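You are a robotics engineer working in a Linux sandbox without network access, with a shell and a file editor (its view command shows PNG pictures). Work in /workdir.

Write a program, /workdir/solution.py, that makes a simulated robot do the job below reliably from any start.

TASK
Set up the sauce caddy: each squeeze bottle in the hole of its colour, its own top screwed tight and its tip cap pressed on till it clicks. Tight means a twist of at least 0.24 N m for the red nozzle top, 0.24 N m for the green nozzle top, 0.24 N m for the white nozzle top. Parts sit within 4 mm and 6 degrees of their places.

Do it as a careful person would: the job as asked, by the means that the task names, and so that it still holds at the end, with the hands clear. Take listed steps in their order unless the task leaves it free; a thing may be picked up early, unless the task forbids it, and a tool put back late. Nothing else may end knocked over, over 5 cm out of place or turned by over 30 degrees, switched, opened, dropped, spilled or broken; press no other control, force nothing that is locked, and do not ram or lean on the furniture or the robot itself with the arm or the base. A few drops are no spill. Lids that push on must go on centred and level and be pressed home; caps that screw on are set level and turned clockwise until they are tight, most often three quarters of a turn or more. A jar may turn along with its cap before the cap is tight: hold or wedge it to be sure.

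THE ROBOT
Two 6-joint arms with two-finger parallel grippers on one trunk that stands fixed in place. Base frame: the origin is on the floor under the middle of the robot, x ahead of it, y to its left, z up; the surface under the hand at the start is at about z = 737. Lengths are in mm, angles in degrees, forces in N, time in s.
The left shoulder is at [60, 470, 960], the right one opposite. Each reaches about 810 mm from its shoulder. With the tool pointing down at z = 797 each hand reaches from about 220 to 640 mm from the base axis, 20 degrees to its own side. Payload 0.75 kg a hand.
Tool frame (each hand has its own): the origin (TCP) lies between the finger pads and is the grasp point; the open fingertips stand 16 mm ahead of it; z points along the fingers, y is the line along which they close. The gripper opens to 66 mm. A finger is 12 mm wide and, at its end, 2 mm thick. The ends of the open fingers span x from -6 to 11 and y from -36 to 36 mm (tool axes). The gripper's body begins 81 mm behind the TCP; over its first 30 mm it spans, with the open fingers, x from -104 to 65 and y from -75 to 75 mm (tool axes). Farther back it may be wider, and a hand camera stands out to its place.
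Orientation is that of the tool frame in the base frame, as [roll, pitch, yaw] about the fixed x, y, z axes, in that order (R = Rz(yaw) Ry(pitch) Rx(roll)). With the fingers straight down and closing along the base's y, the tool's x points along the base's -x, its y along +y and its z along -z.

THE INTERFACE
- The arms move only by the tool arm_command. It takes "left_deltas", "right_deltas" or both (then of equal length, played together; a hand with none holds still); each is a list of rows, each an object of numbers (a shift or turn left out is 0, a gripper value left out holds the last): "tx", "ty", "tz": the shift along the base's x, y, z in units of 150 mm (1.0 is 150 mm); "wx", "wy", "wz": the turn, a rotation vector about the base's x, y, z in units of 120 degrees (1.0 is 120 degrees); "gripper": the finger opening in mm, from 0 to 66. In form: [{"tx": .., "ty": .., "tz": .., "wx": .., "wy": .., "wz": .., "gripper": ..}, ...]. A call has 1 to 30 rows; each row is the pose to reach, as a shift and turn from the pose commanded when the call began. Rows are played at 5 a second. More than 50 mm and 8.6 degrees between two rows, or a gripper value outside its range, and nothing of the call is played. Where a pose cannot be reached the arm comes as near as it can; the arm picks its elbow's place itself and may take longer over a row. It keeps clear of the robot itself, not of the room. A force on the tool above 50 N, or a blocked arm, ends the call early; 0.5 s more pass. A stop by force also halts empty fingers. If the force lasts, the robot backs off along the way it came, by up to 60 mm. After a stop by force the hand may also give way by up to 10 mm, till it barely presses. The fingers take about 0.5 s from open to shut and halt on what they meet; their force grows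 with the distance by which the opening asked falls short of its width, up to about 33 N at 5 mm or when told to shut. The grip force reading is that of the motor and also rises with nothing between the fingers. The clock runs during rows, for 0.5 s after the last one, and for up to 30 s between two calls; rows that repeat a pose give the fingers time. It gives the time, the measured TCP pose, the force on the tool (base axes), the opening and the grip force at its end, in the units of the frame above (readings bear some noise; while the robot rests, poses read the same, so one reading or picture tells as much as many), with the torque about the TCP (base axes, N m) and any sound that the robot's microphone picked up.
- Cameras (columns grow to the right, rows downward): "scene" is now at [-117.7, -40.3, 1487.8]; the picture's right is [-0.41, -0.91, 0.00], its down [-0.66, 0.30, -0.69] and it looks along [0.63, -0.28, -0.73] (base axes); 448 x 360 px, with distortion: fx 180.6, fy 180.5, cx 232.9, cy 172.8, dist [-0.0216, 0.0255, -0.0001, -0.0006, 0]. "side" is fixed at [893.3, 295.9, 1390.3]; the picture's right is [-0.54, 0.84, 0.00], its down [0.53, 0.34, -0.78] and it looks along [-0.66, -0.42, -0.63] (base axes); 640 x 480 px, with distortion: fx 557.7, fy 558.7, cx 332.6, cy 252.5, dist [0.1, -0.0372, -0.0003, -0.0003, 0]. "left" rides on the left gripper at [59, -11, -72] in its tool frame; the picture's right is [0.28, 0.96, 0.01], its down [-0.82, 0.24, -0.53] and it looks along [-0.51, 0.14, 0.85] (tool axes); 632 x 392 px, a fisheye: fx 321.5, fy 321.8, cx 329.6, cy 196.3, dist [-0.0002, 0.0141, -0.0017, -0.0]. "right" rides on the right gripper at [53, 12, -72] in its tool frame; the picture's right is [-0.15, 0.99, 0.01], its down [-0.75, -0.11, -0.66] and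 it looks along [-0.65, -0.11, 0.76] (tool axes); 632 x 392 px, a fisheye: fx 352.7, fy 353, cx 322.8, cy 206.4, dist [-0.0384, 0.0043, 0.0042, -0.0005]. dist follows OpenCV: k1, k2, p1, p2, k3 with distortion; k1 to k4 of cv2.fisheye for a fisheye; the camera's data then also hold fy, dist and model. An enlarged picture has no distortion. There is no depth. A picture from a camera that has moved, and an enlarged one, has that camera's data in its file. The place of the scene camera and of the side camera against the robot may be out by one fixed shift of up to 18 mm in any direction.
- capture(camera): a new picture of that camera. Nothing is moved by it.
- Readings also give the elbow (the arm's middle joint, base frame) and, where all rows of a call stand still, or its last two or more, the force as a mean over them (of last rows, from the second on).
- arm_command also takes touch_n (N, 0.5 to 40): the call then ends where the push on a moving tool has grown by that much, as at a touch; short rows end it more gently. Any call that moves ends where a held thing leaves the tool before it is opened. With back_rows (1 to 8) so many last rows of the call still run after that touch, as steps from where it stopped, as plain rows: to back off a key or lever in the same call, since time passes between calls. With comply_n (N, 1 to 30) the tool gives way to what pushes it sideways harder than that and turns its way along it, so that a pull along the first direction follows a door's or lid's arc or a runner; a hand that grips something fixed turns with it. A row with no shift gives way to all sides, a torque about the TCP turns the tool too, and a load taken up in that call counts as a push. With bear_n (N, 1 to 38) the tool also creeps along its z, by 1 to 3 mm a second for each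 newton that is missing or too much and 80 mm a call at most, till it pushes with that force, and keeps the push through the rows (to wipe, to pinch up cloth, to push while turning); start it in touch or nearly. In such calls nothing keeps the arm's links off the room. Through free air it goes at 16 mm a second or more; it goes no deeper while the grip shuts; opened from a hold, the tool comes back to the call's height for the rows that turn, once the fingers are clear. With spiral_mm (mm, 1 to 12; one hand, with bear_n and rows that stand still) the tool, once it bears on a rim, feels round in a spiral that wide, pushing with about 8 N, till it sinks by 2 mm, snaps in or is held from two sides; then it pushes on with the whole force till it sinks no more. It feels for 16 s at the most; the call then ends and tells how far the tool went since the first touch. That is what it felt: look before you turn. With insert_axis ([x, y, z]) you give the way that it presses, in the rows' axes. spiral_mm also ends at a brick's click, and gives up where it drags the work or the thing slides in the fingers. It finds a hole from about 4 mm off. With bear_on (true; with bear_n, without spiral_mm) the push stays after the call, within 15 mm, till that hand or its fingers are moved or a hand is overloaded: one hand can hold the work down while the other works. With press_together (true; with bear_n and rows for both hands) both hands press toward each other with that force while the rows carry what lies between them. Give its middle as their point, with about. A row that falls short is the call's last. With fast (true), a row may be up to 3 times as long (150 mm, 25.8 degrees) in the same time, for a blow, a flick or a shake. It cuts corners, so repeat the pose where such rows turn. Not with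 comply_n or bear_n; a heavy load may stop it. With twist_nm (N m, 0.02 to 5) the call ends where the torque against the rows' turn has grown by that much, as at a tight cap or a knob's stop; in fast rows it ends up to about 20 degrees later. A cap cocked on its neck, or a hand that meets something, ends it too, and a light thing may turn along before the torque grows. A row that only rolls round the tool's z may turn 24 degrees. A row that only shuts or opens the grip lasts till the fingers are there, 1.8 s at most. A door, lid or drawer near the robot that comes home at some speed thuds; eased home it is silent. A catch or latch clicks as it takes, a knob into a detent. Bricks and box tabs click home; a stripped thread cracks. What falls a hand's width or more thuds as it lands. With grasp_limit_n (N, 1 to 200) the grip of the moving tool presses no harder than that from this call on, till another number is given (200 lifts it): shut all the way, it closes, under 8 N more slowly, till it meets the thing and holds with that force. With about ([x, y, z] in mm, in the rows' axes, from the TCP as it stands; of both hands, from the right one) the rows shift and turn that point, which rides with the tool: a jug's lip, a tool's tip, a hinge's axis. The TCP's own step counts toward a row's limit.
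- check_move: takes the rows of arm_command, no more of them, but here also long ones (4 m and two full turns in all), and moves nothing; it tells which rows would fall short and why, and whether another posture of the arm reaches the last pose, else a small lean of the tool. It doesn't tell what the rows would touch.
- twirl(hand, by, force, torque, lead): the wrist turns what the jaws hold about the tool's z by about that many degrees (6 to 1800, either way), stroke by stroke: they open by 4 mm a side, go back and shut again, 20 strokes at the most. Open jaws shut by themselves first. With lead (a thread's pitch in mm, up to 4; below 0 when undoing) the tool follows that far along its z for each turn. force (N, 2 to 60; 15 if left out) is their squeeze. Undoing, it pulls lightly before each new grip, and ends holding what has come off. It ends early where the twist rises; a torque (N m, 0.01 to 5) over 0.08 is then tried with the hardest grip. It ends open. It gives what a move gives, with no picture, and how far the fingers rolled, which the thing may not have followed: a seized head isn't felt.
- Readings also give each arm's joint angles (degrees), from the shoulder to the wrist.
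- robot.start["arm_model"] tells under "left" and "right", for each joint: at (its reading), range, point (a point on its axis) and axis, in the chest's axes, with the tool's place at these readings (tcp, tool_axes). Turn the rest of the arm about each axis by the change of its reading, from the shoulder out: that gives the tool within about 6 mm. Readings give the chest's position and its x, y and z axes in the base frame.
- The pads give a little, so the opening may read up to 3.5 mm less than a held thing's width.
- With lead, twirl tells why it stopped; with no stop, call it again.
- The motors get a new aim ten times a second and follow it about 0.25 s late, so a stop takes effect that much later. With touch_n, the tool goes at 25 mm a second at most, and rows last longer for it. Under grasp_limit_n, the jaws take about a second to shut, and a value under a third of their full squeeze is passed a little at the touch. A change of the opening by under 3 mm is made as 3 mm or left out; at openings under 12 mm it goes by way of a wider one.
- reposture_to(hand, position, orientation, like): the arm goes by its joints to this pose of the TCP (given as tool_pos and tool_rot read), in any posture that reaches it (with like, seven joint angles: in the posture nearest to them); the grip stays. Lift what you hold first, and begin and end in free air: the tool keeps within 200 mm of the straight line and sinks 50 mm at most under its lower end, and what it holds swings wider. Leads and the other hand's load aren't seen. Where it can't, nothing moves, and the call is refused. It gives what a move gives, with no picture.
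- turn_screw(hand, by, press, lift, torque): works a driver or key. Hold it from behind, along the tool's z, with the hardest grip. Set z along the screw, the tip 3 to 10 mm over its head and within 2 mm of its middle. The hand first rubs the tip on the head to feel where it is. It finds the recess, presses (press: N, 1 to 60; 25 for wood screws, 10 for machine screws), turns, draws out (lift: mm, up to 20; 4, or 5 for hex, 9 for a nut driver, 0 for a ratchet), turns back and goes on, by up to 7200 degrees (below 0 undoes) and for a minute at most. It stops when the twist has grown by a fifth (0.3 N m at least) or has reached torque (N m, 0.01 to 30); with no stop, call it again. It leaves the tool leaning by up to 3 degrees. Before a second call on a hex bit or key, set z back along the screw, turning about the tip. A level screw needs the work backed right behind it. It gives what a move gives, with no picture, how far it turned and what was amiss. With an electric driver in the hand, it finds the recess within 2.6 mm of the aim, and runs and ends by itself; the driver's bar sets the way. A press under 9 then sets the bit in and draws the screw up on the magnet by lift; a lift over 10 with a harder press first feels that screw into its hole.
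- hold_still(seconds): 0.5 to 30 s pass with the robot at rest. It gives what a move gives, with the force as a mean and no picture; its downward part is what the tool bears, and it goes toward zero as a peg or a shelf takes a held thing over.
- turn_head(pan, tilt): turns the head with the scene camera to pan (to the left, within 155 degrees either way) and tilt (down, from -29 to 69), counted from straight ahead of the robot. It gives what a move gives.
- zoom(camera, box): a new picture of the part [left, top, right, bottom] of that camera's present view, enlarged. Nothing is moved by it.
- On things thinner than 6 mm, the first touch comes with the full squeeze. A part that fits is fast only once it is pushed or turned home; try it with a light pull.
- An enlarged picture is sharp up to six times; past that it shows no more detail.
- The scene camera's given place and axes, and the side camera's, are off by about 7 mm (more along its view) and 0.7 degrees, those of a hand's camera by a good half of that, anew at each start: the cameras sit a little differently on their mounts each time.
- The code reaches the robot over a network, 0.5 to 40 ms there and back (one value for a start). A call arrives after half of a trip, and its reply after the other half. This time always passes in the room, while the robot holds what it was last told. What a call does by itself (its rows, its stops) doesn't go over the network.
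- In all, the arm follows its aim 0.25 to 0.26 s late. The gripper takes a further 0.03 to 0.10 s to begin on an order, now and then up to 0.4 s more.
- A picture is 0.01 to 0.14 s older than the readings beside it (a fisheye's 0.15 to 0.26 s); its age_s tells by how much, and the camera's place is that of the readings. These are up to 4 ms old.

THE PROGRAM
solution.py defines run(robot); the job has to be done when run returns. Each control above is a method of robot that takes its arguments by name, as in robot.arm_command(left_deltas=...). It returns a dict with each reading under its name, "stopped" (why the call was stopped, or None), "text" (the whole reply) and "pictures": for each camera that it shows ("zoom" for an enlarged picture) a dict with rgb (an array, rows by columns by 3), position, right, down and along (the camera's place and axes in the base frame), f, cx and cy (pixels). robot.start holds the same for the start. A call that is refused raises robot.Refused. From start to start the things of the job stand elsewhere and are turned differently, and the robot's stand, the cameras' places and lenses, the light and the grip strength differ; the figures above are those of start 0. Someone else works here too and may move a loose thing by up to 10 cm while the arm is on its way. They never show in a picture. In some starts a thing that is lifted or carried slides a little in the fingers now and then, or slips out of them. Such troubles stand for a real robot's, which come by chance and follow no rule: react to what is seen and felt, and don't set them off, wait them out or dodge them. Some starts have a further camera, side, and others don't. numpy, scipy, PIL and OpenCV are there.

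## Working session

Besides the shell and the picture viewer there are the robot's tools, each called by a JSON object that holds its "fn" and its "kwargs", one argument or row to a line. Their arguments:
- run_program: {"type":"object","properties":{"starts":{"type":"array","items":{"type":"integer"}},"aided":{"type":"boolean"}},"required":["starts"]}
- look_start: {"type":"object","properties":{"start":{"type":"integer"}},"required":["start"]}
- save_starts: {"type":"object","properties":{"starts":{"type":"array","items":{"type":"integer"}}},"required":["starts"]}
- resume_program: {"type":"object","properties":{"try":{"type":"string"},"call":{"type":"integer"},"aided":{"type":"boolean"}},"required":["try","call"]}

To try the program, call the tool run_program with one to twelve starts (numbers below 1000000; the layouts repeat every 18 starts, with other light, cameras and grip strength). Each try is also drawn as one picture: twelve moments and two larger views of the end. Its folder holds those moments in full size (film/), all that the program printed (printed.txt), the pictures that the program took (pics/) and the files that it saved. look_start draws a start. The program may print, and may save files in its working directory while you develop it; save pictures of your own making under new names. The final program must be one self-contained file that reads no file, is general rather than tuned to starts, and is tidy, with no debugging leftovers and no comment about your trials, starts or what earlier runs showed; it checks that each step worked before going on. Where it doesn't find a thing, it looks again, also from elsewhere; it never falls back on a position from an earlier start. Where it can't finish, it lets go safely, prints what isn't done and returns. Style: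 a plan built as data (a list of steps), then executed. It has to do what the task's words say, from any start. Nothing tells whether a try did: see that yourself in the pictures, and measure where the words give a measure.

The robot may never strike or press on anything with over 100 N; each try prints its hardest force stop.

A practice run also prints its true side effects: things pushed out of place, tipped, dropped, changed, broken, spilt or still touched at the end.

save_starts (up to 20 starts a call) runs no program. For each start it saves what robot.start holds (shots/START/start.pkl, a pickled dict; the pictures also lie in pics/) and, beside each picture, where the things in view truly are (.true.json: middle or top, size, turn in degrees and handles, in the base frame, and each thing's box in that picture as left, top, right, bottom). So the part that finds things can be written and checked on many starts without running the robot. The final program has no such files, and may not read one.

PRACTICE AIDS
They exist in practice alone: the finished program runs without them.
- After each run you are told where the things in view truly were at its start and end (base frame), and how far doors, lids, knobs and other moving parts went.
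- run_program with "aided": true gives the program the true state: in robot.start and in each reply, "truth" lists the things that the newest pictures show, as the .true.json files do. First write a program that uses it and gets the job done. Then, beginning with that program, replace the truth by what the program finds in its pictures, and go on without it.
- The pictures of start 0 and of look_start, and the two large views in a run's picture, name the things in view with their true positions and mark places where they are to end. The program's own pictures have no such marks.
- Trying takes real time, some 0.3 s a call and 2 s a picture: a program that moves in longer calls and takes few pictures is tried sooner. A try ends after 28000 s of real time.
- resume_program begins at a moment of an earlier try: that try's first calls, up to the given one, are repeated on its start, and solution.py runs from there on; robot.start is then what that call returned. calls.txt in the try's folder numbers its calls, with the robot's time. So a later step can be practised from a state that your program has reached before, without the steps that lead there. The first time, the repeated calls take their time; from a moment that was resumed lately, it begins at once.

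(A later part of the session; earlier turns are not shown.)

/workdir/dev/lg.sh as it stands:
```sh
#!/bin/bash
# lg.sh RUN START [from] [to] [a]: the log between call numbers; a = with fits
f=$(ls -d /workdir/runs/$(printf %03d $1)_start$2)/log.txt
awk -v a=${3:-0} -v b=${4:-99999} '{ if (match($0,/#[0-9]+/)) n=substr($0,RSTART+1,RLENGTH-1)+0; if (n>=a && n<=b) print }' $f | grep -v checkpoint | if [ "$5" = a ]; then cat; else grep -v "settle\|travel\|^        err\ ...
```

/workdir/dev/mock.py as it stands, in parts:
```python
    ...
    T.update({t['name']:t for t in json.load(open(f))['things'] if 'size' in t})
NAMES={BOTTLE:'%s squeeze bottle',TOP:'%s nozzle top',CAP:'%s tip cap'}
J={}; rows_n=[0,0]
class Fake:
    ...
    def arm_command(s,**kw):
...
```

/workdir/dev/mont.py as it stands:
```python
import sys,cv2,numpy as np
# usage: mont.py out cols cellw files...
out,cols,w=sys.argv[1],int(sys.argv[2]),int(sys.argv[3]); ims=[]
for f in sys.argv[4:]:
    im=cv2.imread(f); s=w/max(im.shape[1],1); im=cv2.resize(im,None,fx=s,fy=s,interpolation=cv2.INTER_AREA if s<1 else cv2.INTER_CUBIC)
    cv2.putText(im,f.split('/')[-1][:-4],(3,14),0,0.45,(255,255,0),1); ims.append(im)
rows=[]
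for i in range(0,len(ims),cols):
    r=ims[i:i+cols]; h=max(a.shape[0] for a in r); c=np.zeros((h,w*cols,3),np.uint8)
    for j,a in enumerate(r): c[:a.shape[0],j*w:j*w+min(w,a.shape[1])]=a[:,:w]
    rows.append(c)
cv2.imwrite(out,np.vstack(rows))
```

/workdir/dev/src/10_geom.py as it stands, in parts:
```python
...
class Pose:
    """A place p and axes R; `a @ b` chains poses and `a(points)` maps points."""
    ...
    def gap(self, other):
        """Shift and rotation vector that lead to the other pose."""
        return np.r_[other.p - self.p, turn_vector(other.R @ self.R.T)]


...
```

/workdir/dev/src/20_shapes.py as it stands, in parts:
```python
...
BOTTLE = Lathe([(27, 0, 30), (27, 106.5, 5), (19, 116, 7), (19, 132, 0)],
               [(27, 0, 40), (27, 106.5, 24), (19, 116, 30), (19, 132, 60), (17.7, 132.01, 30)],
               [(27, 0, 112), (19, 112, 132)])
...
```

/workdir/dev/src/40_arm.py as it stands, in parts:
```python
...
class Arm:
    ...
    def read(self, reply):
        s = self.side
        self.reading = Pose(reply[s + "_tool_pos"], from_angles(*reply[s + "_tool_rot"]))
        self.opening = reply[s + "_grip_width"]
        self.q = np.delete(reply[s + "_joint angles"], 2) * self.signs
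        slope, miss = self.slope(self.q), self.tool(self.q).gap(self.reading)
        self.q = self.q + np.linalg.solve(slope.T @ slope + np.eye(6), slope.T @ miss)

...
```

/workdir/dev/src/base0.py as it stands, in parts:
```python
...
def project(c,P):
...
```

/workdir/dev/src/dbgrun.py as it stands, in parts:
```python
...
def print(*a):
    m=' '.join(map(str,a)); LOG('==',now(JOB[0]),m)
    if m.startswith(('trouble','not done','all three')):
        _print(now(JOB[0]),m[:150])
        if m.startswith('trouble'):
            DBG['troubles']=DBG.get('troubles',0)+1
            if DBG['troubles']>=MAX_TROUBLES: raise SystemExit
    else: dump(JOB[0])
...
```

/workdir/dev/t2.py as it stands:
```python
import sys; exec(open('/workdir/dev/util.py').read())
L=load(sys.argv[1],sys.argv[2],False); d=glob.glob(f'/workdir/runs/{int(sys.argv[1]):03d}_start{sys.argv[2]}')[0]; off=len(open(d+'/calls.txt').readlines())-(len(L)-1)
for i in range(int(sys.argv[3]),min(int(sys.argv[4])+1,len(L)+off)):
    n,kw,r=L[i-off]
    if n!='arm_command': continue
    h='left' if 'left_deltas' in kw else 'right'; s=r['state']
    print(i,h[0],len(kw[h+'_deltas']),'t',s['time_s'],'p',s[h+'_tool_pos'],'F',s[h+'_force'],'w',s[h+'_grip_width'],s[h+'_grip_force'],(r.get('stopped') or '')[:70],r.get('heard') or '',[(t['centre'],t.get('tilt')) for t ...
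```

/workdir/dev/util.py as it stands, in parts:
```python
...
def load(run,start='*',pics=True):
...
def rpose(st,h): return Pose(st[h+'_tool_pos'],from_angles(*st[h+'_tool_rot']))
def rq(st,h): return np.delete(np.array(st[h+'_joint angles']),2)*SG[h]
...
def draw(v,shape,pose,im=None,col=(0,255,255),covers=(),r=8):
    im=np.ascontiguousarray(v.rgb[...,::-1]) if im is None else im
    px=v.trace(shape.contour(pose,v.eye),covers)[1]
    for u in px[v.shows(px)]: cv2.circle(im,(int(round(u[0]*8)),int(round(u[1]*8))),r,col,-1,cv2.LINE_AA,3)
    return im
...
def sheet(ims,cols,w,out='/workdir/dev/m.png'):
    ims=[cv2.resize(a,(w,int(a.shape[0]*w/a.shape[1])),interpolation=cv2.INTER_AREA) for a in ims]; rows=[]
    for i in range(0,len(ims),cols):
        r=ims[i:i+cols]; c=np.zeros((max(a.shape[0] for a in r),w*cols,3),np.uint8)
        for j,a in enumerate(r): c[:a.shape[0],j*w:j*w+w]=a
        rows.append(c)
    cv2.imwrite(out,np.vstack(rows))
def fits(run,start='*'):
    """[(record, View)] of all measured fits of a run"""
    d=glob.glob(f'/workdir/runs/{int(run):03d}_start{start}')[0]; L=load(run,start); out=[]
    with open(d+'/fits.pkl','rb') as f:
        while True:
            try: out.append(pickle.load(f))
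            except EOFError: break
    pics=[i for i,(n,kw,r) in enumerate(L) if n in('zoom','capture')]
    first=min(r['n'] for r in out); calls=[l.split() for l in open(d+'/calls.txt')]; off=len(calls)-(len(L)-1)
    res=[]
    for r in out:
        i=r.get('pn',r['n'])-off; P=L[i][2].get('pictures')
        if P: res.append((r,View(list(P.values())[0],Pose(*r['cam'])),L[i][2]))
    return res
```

View /workdir/dev/m.png

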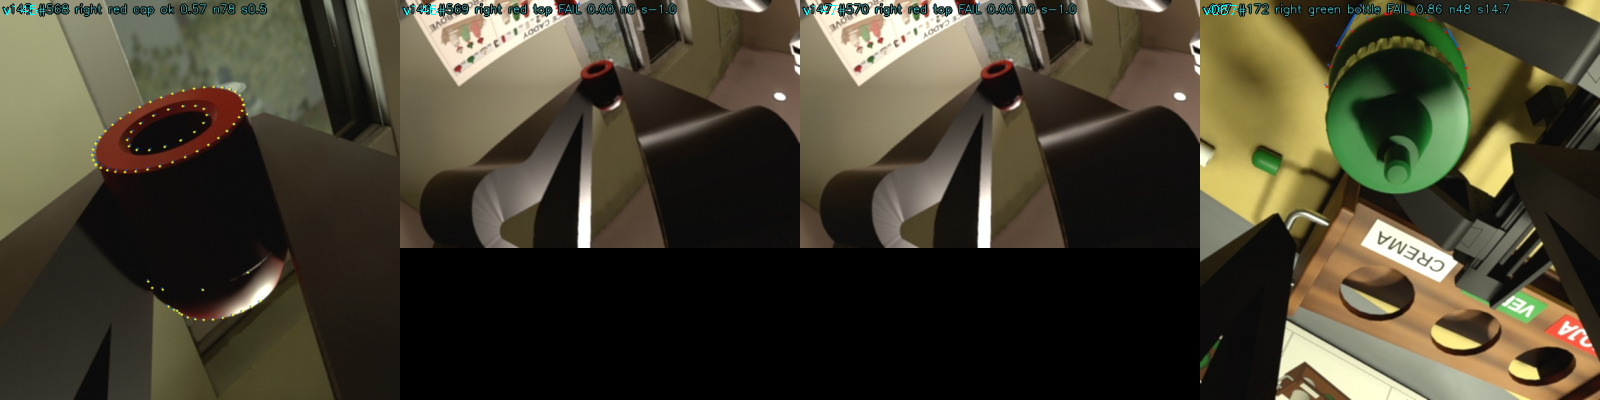

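```bash
cd /workdir; python3 dev/t2.py 29 5 448 453 'red nozz'; echo S7;  dev/lg.sh 29 7 96 108; dev/lg.sh 29 7 244 273; echo S11; dev/lg.sh 29 11 40 47 a;  dev/lg.sh 29 11 120 188
```

```text
449 r 5 t 735.3 p [439.2, -228.7, 772.8] F [1.4, 2.0, 3.7] w 44.5 19.0   [([437.0, -234.0, 778.0], 0)]
450 r 4 t 736.6 p [439.1, -228.7, 767.6] F [1.4, 0.7, 5.4] w 44.5 18.4   [([437.0, -234.0, 773.0], 0)]
451 r 2 t 737.5 p [439.5, -228.3, 767.6] F [4.2, 1.9, -0.5] w 55.4 0.0   [([440.0, -238.0, 773.0], 0)]
452 r 7 t 739.5 p [439.3, -229.0, 825.2] F [-1.8, -1.0, -7.0] w 55.4 0.0   [([440.0, -238.0, 829.0], 2)]
S7
 #98 t215 check_hold -> green top slid 0.2 mid [3.7 0.2 -6.9] ax [-0.01 -0. -1. ] w44.5
 #102 t220 trace short by [0.8 -0.3 -2.7 -0.1 -0.2 -0. ] F [2.4, 5.4, 11.2] 
 #103 t220 check_hold -> green top slid 0.7 mid [3.8 0.1 -6.8] ax [-0.02 -0. -1. ] w44.5
 #103 t220 sits_on -> True green top [0.9 -0.7 127.1] lean 0.7 (<129.0)
 #103 t220 sits_on -> False green top [0.9 -0.7 127.1] lean 0.7 (<126.5)
 #104 t221 let_go green top at [0.8 -0.8 126.9] lean 0.3 q[58. 30. 79. 0. 72. 90.]
 #108 t224 sits_on -> True green top [0.5 -0.2 127.2] lean 0.6 (<130.0)
== #108 t224 screw the green top tight
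== #108 t224 trouble: the green top can't be turned where it is
 #246 t441 sits_on -> True green cap [0.1 -0.3 36.5] lean 0.5 (<37.7)
== #246 t441 put the green bottle into its hole
 #247 t447 let_go green bottle at [-121.5 -58.8 1.2] lean 1.3 q[-57. 47. 105. 31. -54. -11.]
 #250 t450 take green bottle left c4 q[-76. 55. 52. 42. 74. -99.] tilt 40
 #259 t474 take -> width 51.9
 #261 t475 check_hold -> green bottle slid 1.7 mid [13.6 -0.5 12.9] ax [-0.65 -0. -0.76] w51.9
 #263 t479 check_hold -> green bottle slid 0.4 mid [13.6 -0.4 12.8] ax [-0.65 -0. -0.76] w51.9
 #266 t482 check_hold -> green bottle slid 1.8 mid [14.9 -0.5 12. ] ax [-0.65 -0.01 -0.76] w51.5
 v080 #267 left caddy FAIL 0.00 n0 s-1.0 moved [-1.9 2.7 3.8 0. 0. 0. ] d188 0.1s
 v081 #268 left caddy FAIL 0.51 n23 s-1.0 moved [13.3 -3.9 16.7 3.2 -1.2 -1.7] d190 0.1s
== #268 t482 trouble: the caddy is not where it should be
 #271 t486 check_hold -> green bottle slid 1.4 mid [14.5 -0.3 11.9] ax [-0.64 -0.01 -0.77] w51.5
== #273 t489 trouble: the left arm was held up on its way
S11
 v019 #41 scene caddy ok 0.80 n296 s0.7 moved [-2.6 0.2 2.6 -0. 0.2 -0.1] d950 0.1s
 v020 #41 scene red bottle ok 0.69 n218 s0.3 moved [1. 0.2 -1.6 -0. 0.1 -0.2] d828 0.1s
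 v021 #41 scene green bottle ok 0.76 n218 s0.2 moved [0.9 0.3 -1.2 0. 0.1 -0.1] d858 0.1s
 v022 #41 scene white bottle ok 0.65 n218 s0.4 moved [1.8 0.8 -1.8 0.1 -0. 0.3] d939 0.1s
 v023 #41 scene red top ok 0.76 n204 s0.2 moved [0.3 -0.1 -0.7 0.2 -0.2 0.2] d848 0.1s
 v024 #41 scene green top ok 0.79 n202 s0.5 moved [-0.1 0. -0. -0.6 0.2 7.9] d921 0.1s
 v025 #41 scene white top ok 0.69 n202 s0.2 moved [0.1 0.1 -0.3 0.2 -0.1 0.1] d854 0.1s
 v026 #41 scene red cap ok 0.71 n104 s0.3 moved [-2.2 1.1 1.9 -0.2 0.3 -0.5] d1048 0.0s
 v027 #41 scene green cap ok 0.74 n104 s0.5 moved [0.1 -0.2 -0.5 -1.9 2.5 1. ] d965 0.0s
 v028 #41 scene white cap ok 0.55 n122 s1.0 moved [0.3 -0.4 -0.5 -2.2 1.8 1.6] d959 0.0s
== #41 t94 prepare the green top and cap
 #43 t100 travel -> right [23. 12. 115. 0. 52. -3.]
 v029 #44 right green top ok 0.76 n204 s0.6 moved [0.4 0. -0.7 0.4 0.4 -3.7] d165 0.2s
 #44 t100 inspect -> green top [399. -309. 769.] ax [0.01 -0.01 1. ]
 #46 t104 travel -> right [21. 23. 102. 0. 55. -2.]
 v030 #47 right green cap ok 0.56 n120 s3.5 moved [1.6 0.5 -3.9 -0.9 -2.7 0. ] d165 0.1s
 #47 t104 inspect -> green cap [461. -298. 750.] ax [0.95 -0.32 0.04]
 #47 t104 shift green cap
== #47 t104 trouble: neither hand can get at the green cap
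 #125 t232 trace short by [-0.4 -1.4 -4.1 -0.4 0.8 -0.4] F [1.7, 2.7, 13.8] 
 #126 t232 check_hold -> green top slid 1.3 mid [1.2 0. -6.8] ax [-0.1 -0.01 -1. ] w43.9
 #126 t232 sits_on -> True green top [-0.3 1.1 128.9] lean 0.5 (<129.0)
 #126 t232 sits_on -> False green top [-0.3 1.1 128.9] lean 0.5 (<126.5)
 #127 t234 let_go green top at [-0.2 1. 128.8] lean 0.6 q[41. 25. 87. 1. 61. 36.]
 #131 t236 sits_on -> True green top [-0.5 0.9 129.6] lean 0.7 (<130.0)
== #131 t236 screw the green top tight
 roll 160 got 159.7 Tz 0.05 other -0.01 Fz 2
 #146 t262 stroke -> twist 0.05 q5 41 h 127.8
 roll 160 got 159.4 Tz 0.15 other -0.08 Fz 0
 #159 t282 stroke -> twist 0.00 q5 44 h 125.8
 roll 160 got 160.2 Tz 0.09 other -0.07 Fz -1
 #168 t296 stroke -> twist 0.09 q5 42 h 124.1
 roll 117 got 115.9 Tz 0.31 other -0.34 Fz 6
 #182 arm_command stopped in row 3 (right hand): the held thing left the tool; the commanded pose is now the measured one ['stopped in row 3 (right hand): the held thing 
 #185 t321 stroke -> twist 0.01 q5 36 h 122.3
 v063 #187 right green top FAIL 0.37 n191 s-1.0 moved [0.8 -2.3 -0.7 0.3 2.9 -3.9] d84 0.3s
 v064 #188 right green top FAIL 0.41 n92 s-1.0 moved [4.8 -2.1 -12. 1. -1.6 -0.3] d94 0.4s
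== #188 t323 trouble: the green top is not where it should be
```

```bash
cd /workdir; dev/lg.sh 29 11 104 131 a | grep -v travel; python3 dev/t2.py 29 11 124 190 'green nozz' | awk 'NR<6 || $1==143 || $1==155|| $1==165 || $1>174' | cut -c1-200; dev/lg.sh 29 11 170 186 a | grep roll;  python3 dev/mont.py dev/m.png 4 400 runs/029_start5/v133.jpg runs/029_start11/v0{54,62,63}.jpg
```

```text
 v048 #104 right green top ok 0.68 n169 s0.5 moved [0.3 -0.7 0.5 -0. -0.1 -0.1] d75 0.2s
 err [-4.4 -5.4 -1.3] tilt 0/0.6
 #104 t204 check_hold -> green top slid 1.1 mid [2.4 0. -5.8] ax [-0.01 0.01 -1. ] w44.3
 v049 #106 right green top ok 0.64 n168 s0.2 moved [-0.1 0.1 0.1 0.2 0.1 -0.2] d75 0.3s
 err [-3.7 -6.2 -1. ] tilt 1/0.5
 #106 t208 check_hold -> green top slid 0.4 mid [2.4 0.1 -5.9] ax [-0.01 0. -1. ] w43.9
 v050 #107 right green bottle ok 0.76 n63 s2.2 moved [1.1 -2. -1.7 0.5 0.1 -3.2] d182 0.2s
 err [-4.9 -4. -4.1] tilt 0/0.4
 v051 #109 right green top ok 0.63 n168 s0.1 moved [-0. 0. 0.1 0. -0. -0.3] d75 0.3s
 err [-4.3 -4.2 -0.8] tilt 1/0.3
 #109 t211 check_hold -> green top slid 0.1 mid [2.4 0.2 -6. ] ax [-0.01 0. -1. ] w43.9
 v052 #110 right green bottle ok 0.74 n62 s0.8 moved [0.1 -0.1 -0.1 -0. 0.3 1.6] d162 0.2s
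 err [-4.9 -4.1 -4.1] tilt 0/0.4
 settle right (0.8, 1.5, 1.5) [-1.1 -0.4 -5.3] -> [-0.3 0.3 -1. 0.1 -0.2 -0.1] in 2 miss 0.9
 #113 t216 trace short by [-1.3 -0.5 -4.5 -0.6 0.5 -0.2] F [1.5, 1.3, 11.7] 
 v053 #114 right green top ok 0.65 n168 s3.0 moved [1.1 0.1 0.9 0. 5.3 0.4] d75 0.3s
 err [-4. -5. -0.8] tilt 4/5.1
 #114 t216 check_hold -> green top slid 6.6 mid [1.3 0.1 -6.8] ax [-0.1 -0.01 -1. ] w43.9
 #114 t216 sits_on -> False green top [0.2 0.7 130.1] lean 4.5 (<129.0)
 v054 #116 right green top ok 0.69 n166 s0.8 moved [-0.4 -0.1 0. 0.1 -1.4 -0.2] d75 0.3s
 err [-4.2 -4.9 -0.3] tilt 1/0.2
 #116 t217 check_hold -> green top slid 1.5 mid [1.7 0.1 -6.9] ax [-0.07 -0.01 -1. ] w43.9
 v055 #117 right green bottle ok 0.79 n44 s2.4 moved [1.5 -0.2 -0.8 0.1 -1.3 -21.9] d152 0.2s
 err [-4.2 -3.8 -5.5] tilt 1/0.2
 settle right (0.8, 1.5, 1.5) [1.5 -0.5 4.6] -> [0.5 0.1 -0.2 -0.3 0.1 -0.2] in 7 miss 0.7
 #125 t232 trace short by [-0.4 -1.4 -4.1 -0.4 0.8 -0.4] F [1.7, 2.7, 13.8] 
 v056 #126 right green top ok 0.66 n168 s0.8 moved [0.5 -0. -0. -0.1 1.3 -2.4] d75 0.3s
 err [-4.5 -5. -1.4] tilt 0/0.7
 #126 t232 check_hold -> green top slid 1.3 mid [1.2 0. -6.8] ax [-0.1 -0.01 -1. ] w43.9
 #126 t232 sits_on -> True green top [-0.3 1.1 128.9] lean 0.5 (<129.0)
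 #126 t232 sits_on -> False green top [-0.3 1.1 128.9] lean 0.5 (<126.5)
 #127 t234 let_go green top at [-0.2 1. 128.8] lean 0.6 q[41. 25. 87. 1. 61. 36.]
 v057 #130 right green bottle ok 0.85 n46 s1.5 moved [0.9 0.5 0.7 0.9 -1.6 -19.2] d194 0.2s
 err [-3.7 -4.8 -4.6] tilt 0/0.2
 v058 #131 right green top ok 0.75 n198 s1.0 moved [0.3 -0.2 1. -0.1 1. -0.1] d113 0.3s
 err [-4.6 -5.3 -0.4] tilt 0/0.7
 #131 t236 sits_on -> True green top [-0.5 0.9 129.6] lean 0.7 (<130.0)
== #131 t236 screw the green top tight
124 r 5 t 229.0 p [414.8, -151.0, 896.8] F [4.3, 5.4, -3.2] w 43.9 18.0   [([417.0, -153.0, 901.0], 1)]
125 r 12 t 232.0 p [415.6, -149.9, 890.7] F [1.7, 2.7, 13.8] w 43.9 17.7   [([418.0, -151.0, 895.0], 0)]
127 r 3 t 233.5 p [417.1, -148.9, 890.5] F [0.7, 0.3, 17.5] w 43.9 17.8   [([420.0, -150.0, 895.0], 0)]
128 r 2 t 234.4 p [416.2, -150.4, 884.2] F [-2.6, -2.5, -1.6] w 54.7 0.0   [([418.0, -151.0, 895.0], 0)]
129 r 7 t 236.3 p [412.5, -149.7, 937.8] F [0.9, -0.6, -5.5] w 54.7 0.1   [([418.0, -151.0, 895.0], 0)]
143 r 2 t 257.2 p [416.7, -149.1, 896.3] F [-1.1, -0.2, 2.0] w 43.9 33.1   [([419.0, -151.0, 895.0], 0)]
155 r 2 t 275.2 p [414.5, -150.0, 891.1] F [1.6, 1.9, 0.3] w 43.6 33.0   [([418.0, -152.0, 894.0], 1)]
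165 r 2 t 290.1 p [411.8, -147.9, 888.7] F [1.1, 0.3, -0.1] w 44.3 33.2   [([415.0, -149.0, 893.0], 3)]
175 r 6 t 306.8 p [413.4, -147.3, 891.6] F [10.0, 9.0, -1.5] w 60.5 0.0   [([415.0, -151.0, 892.0], 2)]
176 r 6 t 308.6 p [413.3, -148.7, 890.3] F [10.0, 8.1, -0.8] w 60.5 0.0   [([415.0, -151.0, 892.0], 2)]
177 r 2 t 309.5 p [414.2, -148.9, 889.6] F [0.7, -0.7, -0.1] w 60.5 0.2   [([415.0, -151.0, 892.0], 2)]
178 r 2 t 311.1 p [414.2, -149.0, 889.6] F [-2.4, -2.3, -0.3] w 43.9 33.1   [([415.0, -150.0, 892.0], 2)]
179 r 11 t 313.8 p [410.3, -148.0, 887.3] F [0.5, 1.4, 6.3] w 34.9 32.8   [([426.0, -136.0, 889.0], 1)]
180 r 3 t 315.0 p [409.2, -147.9, 887.3] F [-6.8, -3.0, 3.8] w 33.1 28.0   [([427.0, -136.0, 890.0], 1)]
181 r 3 t 316.1 p [406.4, -144.9, 887.2] F [-3.3, 4.1, 7.0] w 26.6 32.6   [([430.0, -135.0, 890.0], 1)]
182 r 3 t 317.6 p [403.5, -143.0, 887.6] F [3.3, 2.6, 1.9] w 0.0 25.5 stopped in row 3 (right hand): the held thing left the tool; the comma  [([435.0, -135.0, 890.0], 3)]
183 r 3 t 318.8 p [402.6, -142.5, 887.4] F [-5.1, -4.2, -1.4] w 0.0 26.2   [([435.0, -135.0, 890.0], 3)]
184 r 2 t 320.1 p [402.6, -142.5, 887.4] F [-1.8, -0.8, 0.5] w 60.1 0.1   [([436.0, -135.0, 890.0], 3)]
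185 r 2 t 321.0 p [403.5, -143.3, 887.8] F [1.4, 1.5, -5.2] w 60.1 0.2   [([436.0, -135.0, 890.0], 3)]
186 r 9 t 323.3 p [407.3, -142.6, 903.2] F [-7.7, -7.4, -0.9] w 60.1 0.1   [([407.0, -98.0, 876.0], 36)]
189 r 2 t 325.1 p [407.2, -141.5, 904.1] F [-8.4, -7.8, -1.9] w 65.9 0.1   [([407.0, -98.0, 876.0], 36)]
190 r 7 t 327.0 p [405.7, -141.1, 953.1] F [0.3, -0.5, -5.8] w 65.9 0.1   [([407.0, -98.0, 876.0], 36)]
 roll 117 got 115.9 Tz 0.31 other -0.34 Fz 6
 roll 2 got 3.4 Tz 0.10 other -0.09 Fz 4
 roll 12 got 12.5 Tz 0.11 other -0.16 Fz 7
 roll 12 got 12.1 Tz 0.04 other -0.10 Fz 2
 roll 12 got 12.2 Tz 0.01 other -0.08 Fz -1
```

View /workdir/dev/m.png

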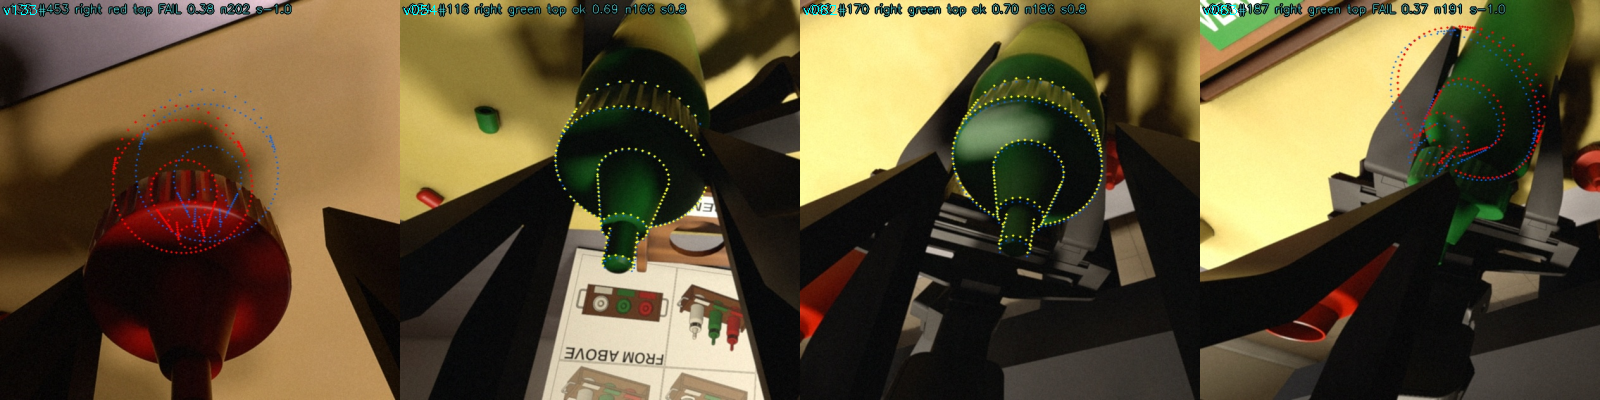

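```bash
cd /workdir; cat > dev/t3.py <<'EOF'
import sys,re; exec(open('/workdir/dev/util.py').read())
for d in sorted(glob.glob(f'/workdir/runs/{int(sys.argv[1]):03d}_start{sys.argv[2] if len(sys.argv)>2 else "*"}')):
    S=d.split('start')[-1]
    try: L=load(sys.argv[1],S,False)
    except Exception as e: print(S,e); continue
    off=len(open(d+'/calls.txt').readlines())-(len(L)-1)
    marks=re.findall(r'== #(\d+) t\d+ (.*)',open(d+'/log.txt').read())
    for (a,t),(b,_) in zip(marks,marks[1:]):
        if not t.startswith('screw'): continue
        col=t.split()[2]; tot=0; out=[]; P0=None
        for i in range(int(a)+1-off,int(b)+1-off):
            n,kw,r=L[i]
            if n!='arm_command': continue
            h='left' if 'left_deltas' in kw else 'right'; o='left' if h=='right' else 'right'; s=r['state']; p=L[i-1][2]['state']
            P0=P0 or rpose(s,o)
            dq=rq(s,h)[5]-rq(p,h)[5]
            if s[h+'_grip_width']<50 and dq>1: tot+=dq; out.append('%d:%.2f'%(tot,s[h+'_torque'][2]))
            if s[h+'_grip_width']>55 and p[h+'_grip_width']<50:
                b_=[t for t in r.get('truth') or [] if t['name']==col+' squeeze bottle']
                out.append('| w%.1f tilt %s holder %s |'%(p[h+'_grip_width'],b_ and b_[0].get('tilt'),P0.gap(rpose(s,o)).round(0).astype(int)))
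        print(S,col,' '.join(out).replace('0.','.').replace('  ',' '))
EOF
python3 dev/t3.py 29; cat dev/mock_a.txt | sed 's/all three bottles.*/OK/; s/shift //g'
```

```text
0 green 159:.03 | w44.4 tilt 1 holder [-2 -2 2 0 0 0] | 319:.05 | w44.1 tilt 1 holder [ 1 -1 2 0 0 0] | 443:.01 455:.09 467:.04 479:.02 | w44.4 tilt 0 holder [ 1 -1 3 -1 0 0] | 483:.05 495:.02 506:.09 518:.08 530:.14 535:.25 537:.19 541:.26 542:.49 544:.71 | w43.8 tilt 1 holder [ 1 0 3 -1 0 0] |
1 green 159:.03 | w44.2 tilt 1 holder [-3 -2 2 0 -1 0] | 319:.02 | w44.5 tilt 1 holder [-3 -2 2 0 -1 -1] | 457:.08 470:.06 | w44.2 tilt 1 holder [-3 -2 2 0 -1 0] | 473:.08 485:.09 497:.06 509:.07 521:.12 526:.22 529:.26 531:.27 534:.30 536:.36 538:.32 541:.32 542:.76 | w44.5 tilt 1 holder [-2 -2 2 0 -1 0] |
1 red 159:.10 | w44.5 tilt 0 holder [-1 -1 2 0 0 0] | 318:.02 | w44.2 tilt 0 holder [-1 -1 2 0 0 0] | 403:.03 415:.09 427:.06 439:.06 452:.07 464:.01 476:.04 | w44.2 tilt 1 holder [0 0 2 0 0 0] | 479:.04 491:.04 503:.05 515:.02 527:.17 531:.22 533:.26 536:.25 538:.33 541:.25 543:.31 545:.46 548:.63 | w43.4 tilt 1 holder [-2 -1 2 0 0 0] |
11 green 159:.05 | w43.9 tilt 1 holder [0 0 0 0 0 0] | 319:.15 323:.00 | w43.6 tilt 2 holder [-1 -1 2 0 0 0] | 483:.09 | w44.3 tilt 2 holder [-1 -1 3 0 0 0] | 599:.31 602:.10 615:.11 627:.04 639:.01 | w.0 tilt 3 holder [19 12 1 -1 1 2] |
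2 green 159:.11 | w44.0 tilt 1 holder [ 0 -1 1 0 0 0] | 297:.09 309:.05 | w44.0 tilt 0 holder [0 0 0 0 0 0] | 313:.05 325:.05 337:.03 349:.07 361:.10 373:.10 385:.07 397:.02 409:.03 421:.07 432:.07 445:.07 457:.06 469:.05 | w44.4 tilt 1 holder [1 0 0 0 0 0] | 473:.03 485:.06 497:.10 509:.04 520:.17 524:.20 527:.25 530:.27 532:.29 534:.28 537:.27 538:.55 | w44.0 tilt 1 holder [0 0 0 0 0 0] |
2 red 159:.03 | w44.0 tilt 1 holder [1 0 0 0 0 0] | 319:.02 | w44.0 tilt 2 holder [-1 -1 1 0 0 0] | 400:.06 412:.09 424:.09 436:.11 448:.04 460:.01 472:.08 | w44.4 tilt 1 holder [-2 -2 2 0 0 0] | 475:.07 487:.08 499:.11 511:.06 523:.18 526:.26 528:.26 531:.23 534:.33 536:.33 539:.32 541:.38 542:.75 | w44.4 tilt 2 holder [-2 -1 2 0 0 0] |
5 green 159:.07 | w44.2 tilt 2 holder [-1 0 0 0 0 0] | 319:.07 | w44.3 tilt 1 holder [0 0 2 0 0 0] | 419:.09 430:.07 443:.11 455:.08 467:.06 479:.10 | w44.5 tilt 4 holder [ 2 1 3 -1 0 0] | 483:.10 495:.08 506:.16 510:.10 522:.10 534:.11 546:.26 548:.32 550:.37 553:.43 555:.47 558:.52 | w43.8 tilt 2 holder [-2 -2 2 0 0 0] |
7 green 
7 green 159:.07 | w44.5 tilt 0 holder [0 0 1 0 0 0] | 263:-.08 274:.09 287:.07 299:.02 311:.03 | w44.5 tilt 2 holder [-1 -2 4 -1 -1 0] | 389:.05 401:.10 414:.08 426:.11 438:.07 450:.08 462:.03 | w44.5 tilt 2 holder [ 0 -1 4 -1 -1 0] | 465:.03 477:.07 489:.09 501:.03 513:.05 525:.25 527:.24 530:.32 532:.28 535:.37 537:.37 539:.39 541:.64 | w44.5 tilt 3 holder [ 0 -1 5 -1 -1 0] |
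0  cpu 60s robot 792s calls 415 | red top | red cap | OK
1  cpu 67s robot 801s calls 417 | green top | green cap | OK
```

```bash
cd /workdir; cat > solution.py <<'EOF'
def run(robot):
    def show(tag, r):
        print(tag, r['right_tool_pos'], r['right_grip_width'], r['right_grip_force'], [(t['centre'], t.get('tilt')) for t in r['truth'] if t['name'] == 'red nozzle top'])
    def go(tag, rows, **k): show(tag, robot.arm_command(right_deltas=rows, **k))
    go('open', [dict(gripper=55), {}], grasp_limit_n=200)
    go('up', [dict(tz=10/150), dict(tz=20/150)])
    go('wait', [{}] * 15)
    go('wide', [dict(gripper=66), {}])
    go('down', [dict(tz=-10/150), dict(tz=-20/150), dict(tz=-24/150)])
    go('narrow', [dict(gripper=54), {}])
    go('wide', [dict(gripper=66), {}])
    go('up', [dict(tz=10/150), dict(tz=24/150)])
EOF
```

```text
(no output)
```

{"fn": "resume_program", "kwargs": {
  "try": "029_start5",
  "call": 450,
  "aided": true
}}

```text
start 5: the program ran to its end; ended at 748 s after 8 calls; force stops 0; side effects: none; picture: runs/030_start5/film.png
truly, at the start (base frame, mm): wooden sauce caddy middle [537.0, 62.0, 782.0], turned -58.0 degrees; red squeeze bottle middle [509.0, 282.0, 815.0], turned 155.0 degrees; green squeeze bottle middle [312.0, 218.0, 815.0], turned -120.0 degrees; white squeeze bottle middle [368.0, 137.0, 815.0], turned 25.0 degrees; red nozzle top middle [420.0, -152.0, 772.0], turned 1.0 degrees; red tip cap middle [358.0, -44.0, 756.0], turned 167.0 degrees; green nozzle top middle [508.0, -262.0, 772.0], turned -116.0 degrees; green tip cap middle [687.0, -239.0, 756.0], turned -105.0 degrees; white nozzle top middle [407.0, 46.0, 772.0], turned -170.0 degrees; white tip cap middle [672.0, -205.0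, 756.0], turned -139.0 degrees; yellow drying board middle [486.0, 52.0, 744.0], turned -77.0 degrees
truly, at the end (base frame, mm): wooden sauce caddy middle [538.0, 62.0, 782.0], turned -58.0 degrees; red squeeze bottle middle [510.0, 284.0, 815.0], turned 155.0 degrees; green squeeze bottle middle [547.0, 66.0, 823.0], turned -64.0 degrees; white squeeze bottle middle [369.0, 138.0, 815.0], turned 25.0 degrees; red nozzle top middle [441.0, -232.0, 772.0], turned -14.0 degrees; red tip cap middle [507.0, -329.0, 756.0], turned -127.0 degrees; green nozzle top middle [547.0, 66.0, 900.0], turned 102.0 degrees; green tip cap middle [547.0, 66.0, 922.0], turned 13.0 degrees; white nozzle top middle [597.0, -305.0, 772.0], turned 176.0 degrees; white tip cap middle [675.0, -205.0, 756.0], turned -55.0 degrees; yellow drying board middle [488.0, 54.0, 744.0], turned -77.0 degrees; sauce caddy leaflet middle [776.0, 22.0, 872.0], turned -76.0 degrees; white stopper middle [555.0, -233.0, 345.0], turned -77.0 degrees
open [439.2, -228.5, 766.1] 55.4 0.0 [([440.0, -238.0, 772.0], 0)]
up [433.1, -232.8, 766.9] 55.4 0.1 [([440.0, -238.0, 772.0], 0)]
wait [433.0, -233.3, 767.5] 55.4 0.0 [([440.0, -238.0, 772.0], 0)]
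wide [432.1, -233.7, 767.4] 65.9 0.1 [([440.0, -238.0, 772.0], 0)]
down [437.6, -229.4, 765.0] 65.8 0.1 [([440.0, -238.0, 772.0], 0)]
narrow [437.4, -227.1, 764.7] 53.9 0.0 [([440.0, -234.0, 772.0], 0)]
wide [439.6, -230.0, 764.8] 65.4 0.0 [([441.0, -232.0, 772.0], 0)]
up [433.2, -234.9, 765.8] 65.9 0.0 [([441.0, -232.0, 772.0], 0)]
```

```bash
cd /workdir; cat > solution.py <<'EOF'
def run(robot):
    def show(tag, r):
        print(tag, r['right_tool_pos'], r['right_grip_width'], r['right_grip_force'], [(t['centre'], t.get('tilt'), t['yaw']) for t in r['truth'] if t['name'] == 'red nozzle top'])
    def go(tag, rows, **k): show(tag, robot.arm_command(right_deltas=rows, **k))
    go('open', [dict(gripper=55), {}])
    for f in 8, 14, 22, 200:
        go('shut%d' % f, [dict(gripper=0), {}], grasp_limit_n=f)
        go('open', [dict(gripper=55), {}])
    go('wide', [dict(gripper=66), {}])
EOF
```

```text
(no output)
```

{"fn": "resume_program", "kwargs": {
  "try": "029_start5",
  "call": 450,
  "aided": true
}}

```text
start 5: the program ran to its end; ended at 749 s after 10 calls; force stops 0; side effects: caddy board is still touched; picture: runs/031_start5/film.png
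truly, at the start (base frame, mm): wooden sauce caddy middle [537.0, 62.0, 782.0], turned -58.0 degrees; red squeeze bottle middle [509.0, 282.0, 815.0], turned 155.0 degrees; green squeeze bottle middle [312.0, 218.0, 815.0], turned -120.0 degrees; white squeeze bottle middle [368.0, 137.0, 815.0], turned 25.0 degrees; red nozzle top middle [420.0, -152.0, 772.0], turned 1.0 degrees; red tip cap middle [358.0, -44.0, 756.0], turned 167.0 degrees; green nozzle top middle [508.0, -262.0, 772.0], turned -116.0 degrees; green tip cap middle [687.0, -239.0, 756.0], turned -105.0 degrees; white nozzle top middle [407.0, 46.0, 772.0], turned -170.0 degrees; white tip cap middle [672.0, -205.0, 756.0], turned -139.0 degrees; yellow drying board middle [486.0, 52.0, 744.0], turned -77.0 degrees
truly, at the end (base frame, mm): wooden sauce caddy middle [538.0, 63.0, 782.0], turned -58.0 degrees; red squeeze bottle middle [509.0, 284.0, 815.0], turned 155.0 degrees; green squeeze bottle middle [546.0, 67.0, 823.0], turned -64.0 degrees; white squeeze bottle middle [368.0, 139.0, 815.0], turned 25.0 degrees; red nozzle top middle [440.0, -232.0, 772.0], turned -15.0 degrees; red tip cap middle [506.0, -327.0, 756.0], turned -121.0 degrees; green nozzle top middle [546.0, 67.0, 900.0], turned 102.0 degrees; green tip cap middle [546.0, 67.0, 922.0], turned 13.0 degrees; white nozzle top middle [596.0, -304.0, 772.0], turned 176.0 degrees; white tip cap middle [675.0, -205.0, 756.0], turned -50.0 degrees; yellow drying board middle [487.0, 55.0, 744.0], turned -77.0 degrees; sauce caddy leaflet middle [776.0, 22.0, 872.0], turned -76.0 degrees; white stopper middle [555.0, -233.0, 345.0], turned -77.0 degrees
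open [439.2, -228.5, 766.1] 55.4 0.0 [([440.0, -238.0, 772.0], 0, -14.0)]
shut8 [438.5, -229.1, 765.2] 44.2 8.7 [([439.0, -234.0, 773.0], 0, -15.0)]
open [439.0, -229.7, 764.9] 55.0 0.0 [([440.0, -234.0, 772.0], 0, -15.0)]
shut14 [438.8, -229.3, 765.0] 44.0 11.5 [([439.0, -234.0, 773.0], 0, -15.0)]
open [439.0, -229.6, 765.0] 55.0 0.5 [([439.0, -234.0, 772.0], 0, -15.0)]
shut22 [438.4, -229.5, 765.0] 43.7 19.4 [([440.0, -234.0, 773.0], 0, -15.0)]
open [439.1, -230.3, 765.2] 54.4 0.1 [([440.0, -234.0, 772.0], 0, -15.0)]
shut200 [438.6, -230.0, 765.2] 43.5 33.1 [([439.0, -235.0, 773.0], 0, -15.0)]
open [438.8, -230.5, 765.2] 54.2 0.1 [([439.0, -235.0, 772.0], 0, -15.0)]
wide [439.9, -232.5, 765.2] 65.8 0.0 [([440.0, -232.0, 772.0], 0, -15.0)]
```

```bash
cd /workdir; cat > dev/t4.py <<'EOF'
import sys; exec(open('/workdir/dev/util.py').read())
ims=[]
for S,ks in ((11,(57,)),(2,(63,)),(1,(148,))):
    for r,v,rep in fits(29,S):
        if r['k'] in ks:
            P=Pose(*r['fit']); im=np.ascontiguousarray((255*(v.rgb[...,::-1]/255.)**.6).astype(np.uint8))
            c=v.project(P([0,0,55])).astype(int); x0,y0=np.clip(c-[160,170],0,632-320)
            ims+=[im[y0:y0+320,x0:x0+320].copy(),draw(v,BOTTLE,P,im,r=5)[y0:y0+320,x0:x0+320]]
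sheet([cv2.resize(i,(640,640),interpolation=cv2.INTER_CUBIC) for i in ims[::2]+ims[1::2]],3,520)
EOF
python3 dev/t4.py
```

```text
(no output)
```

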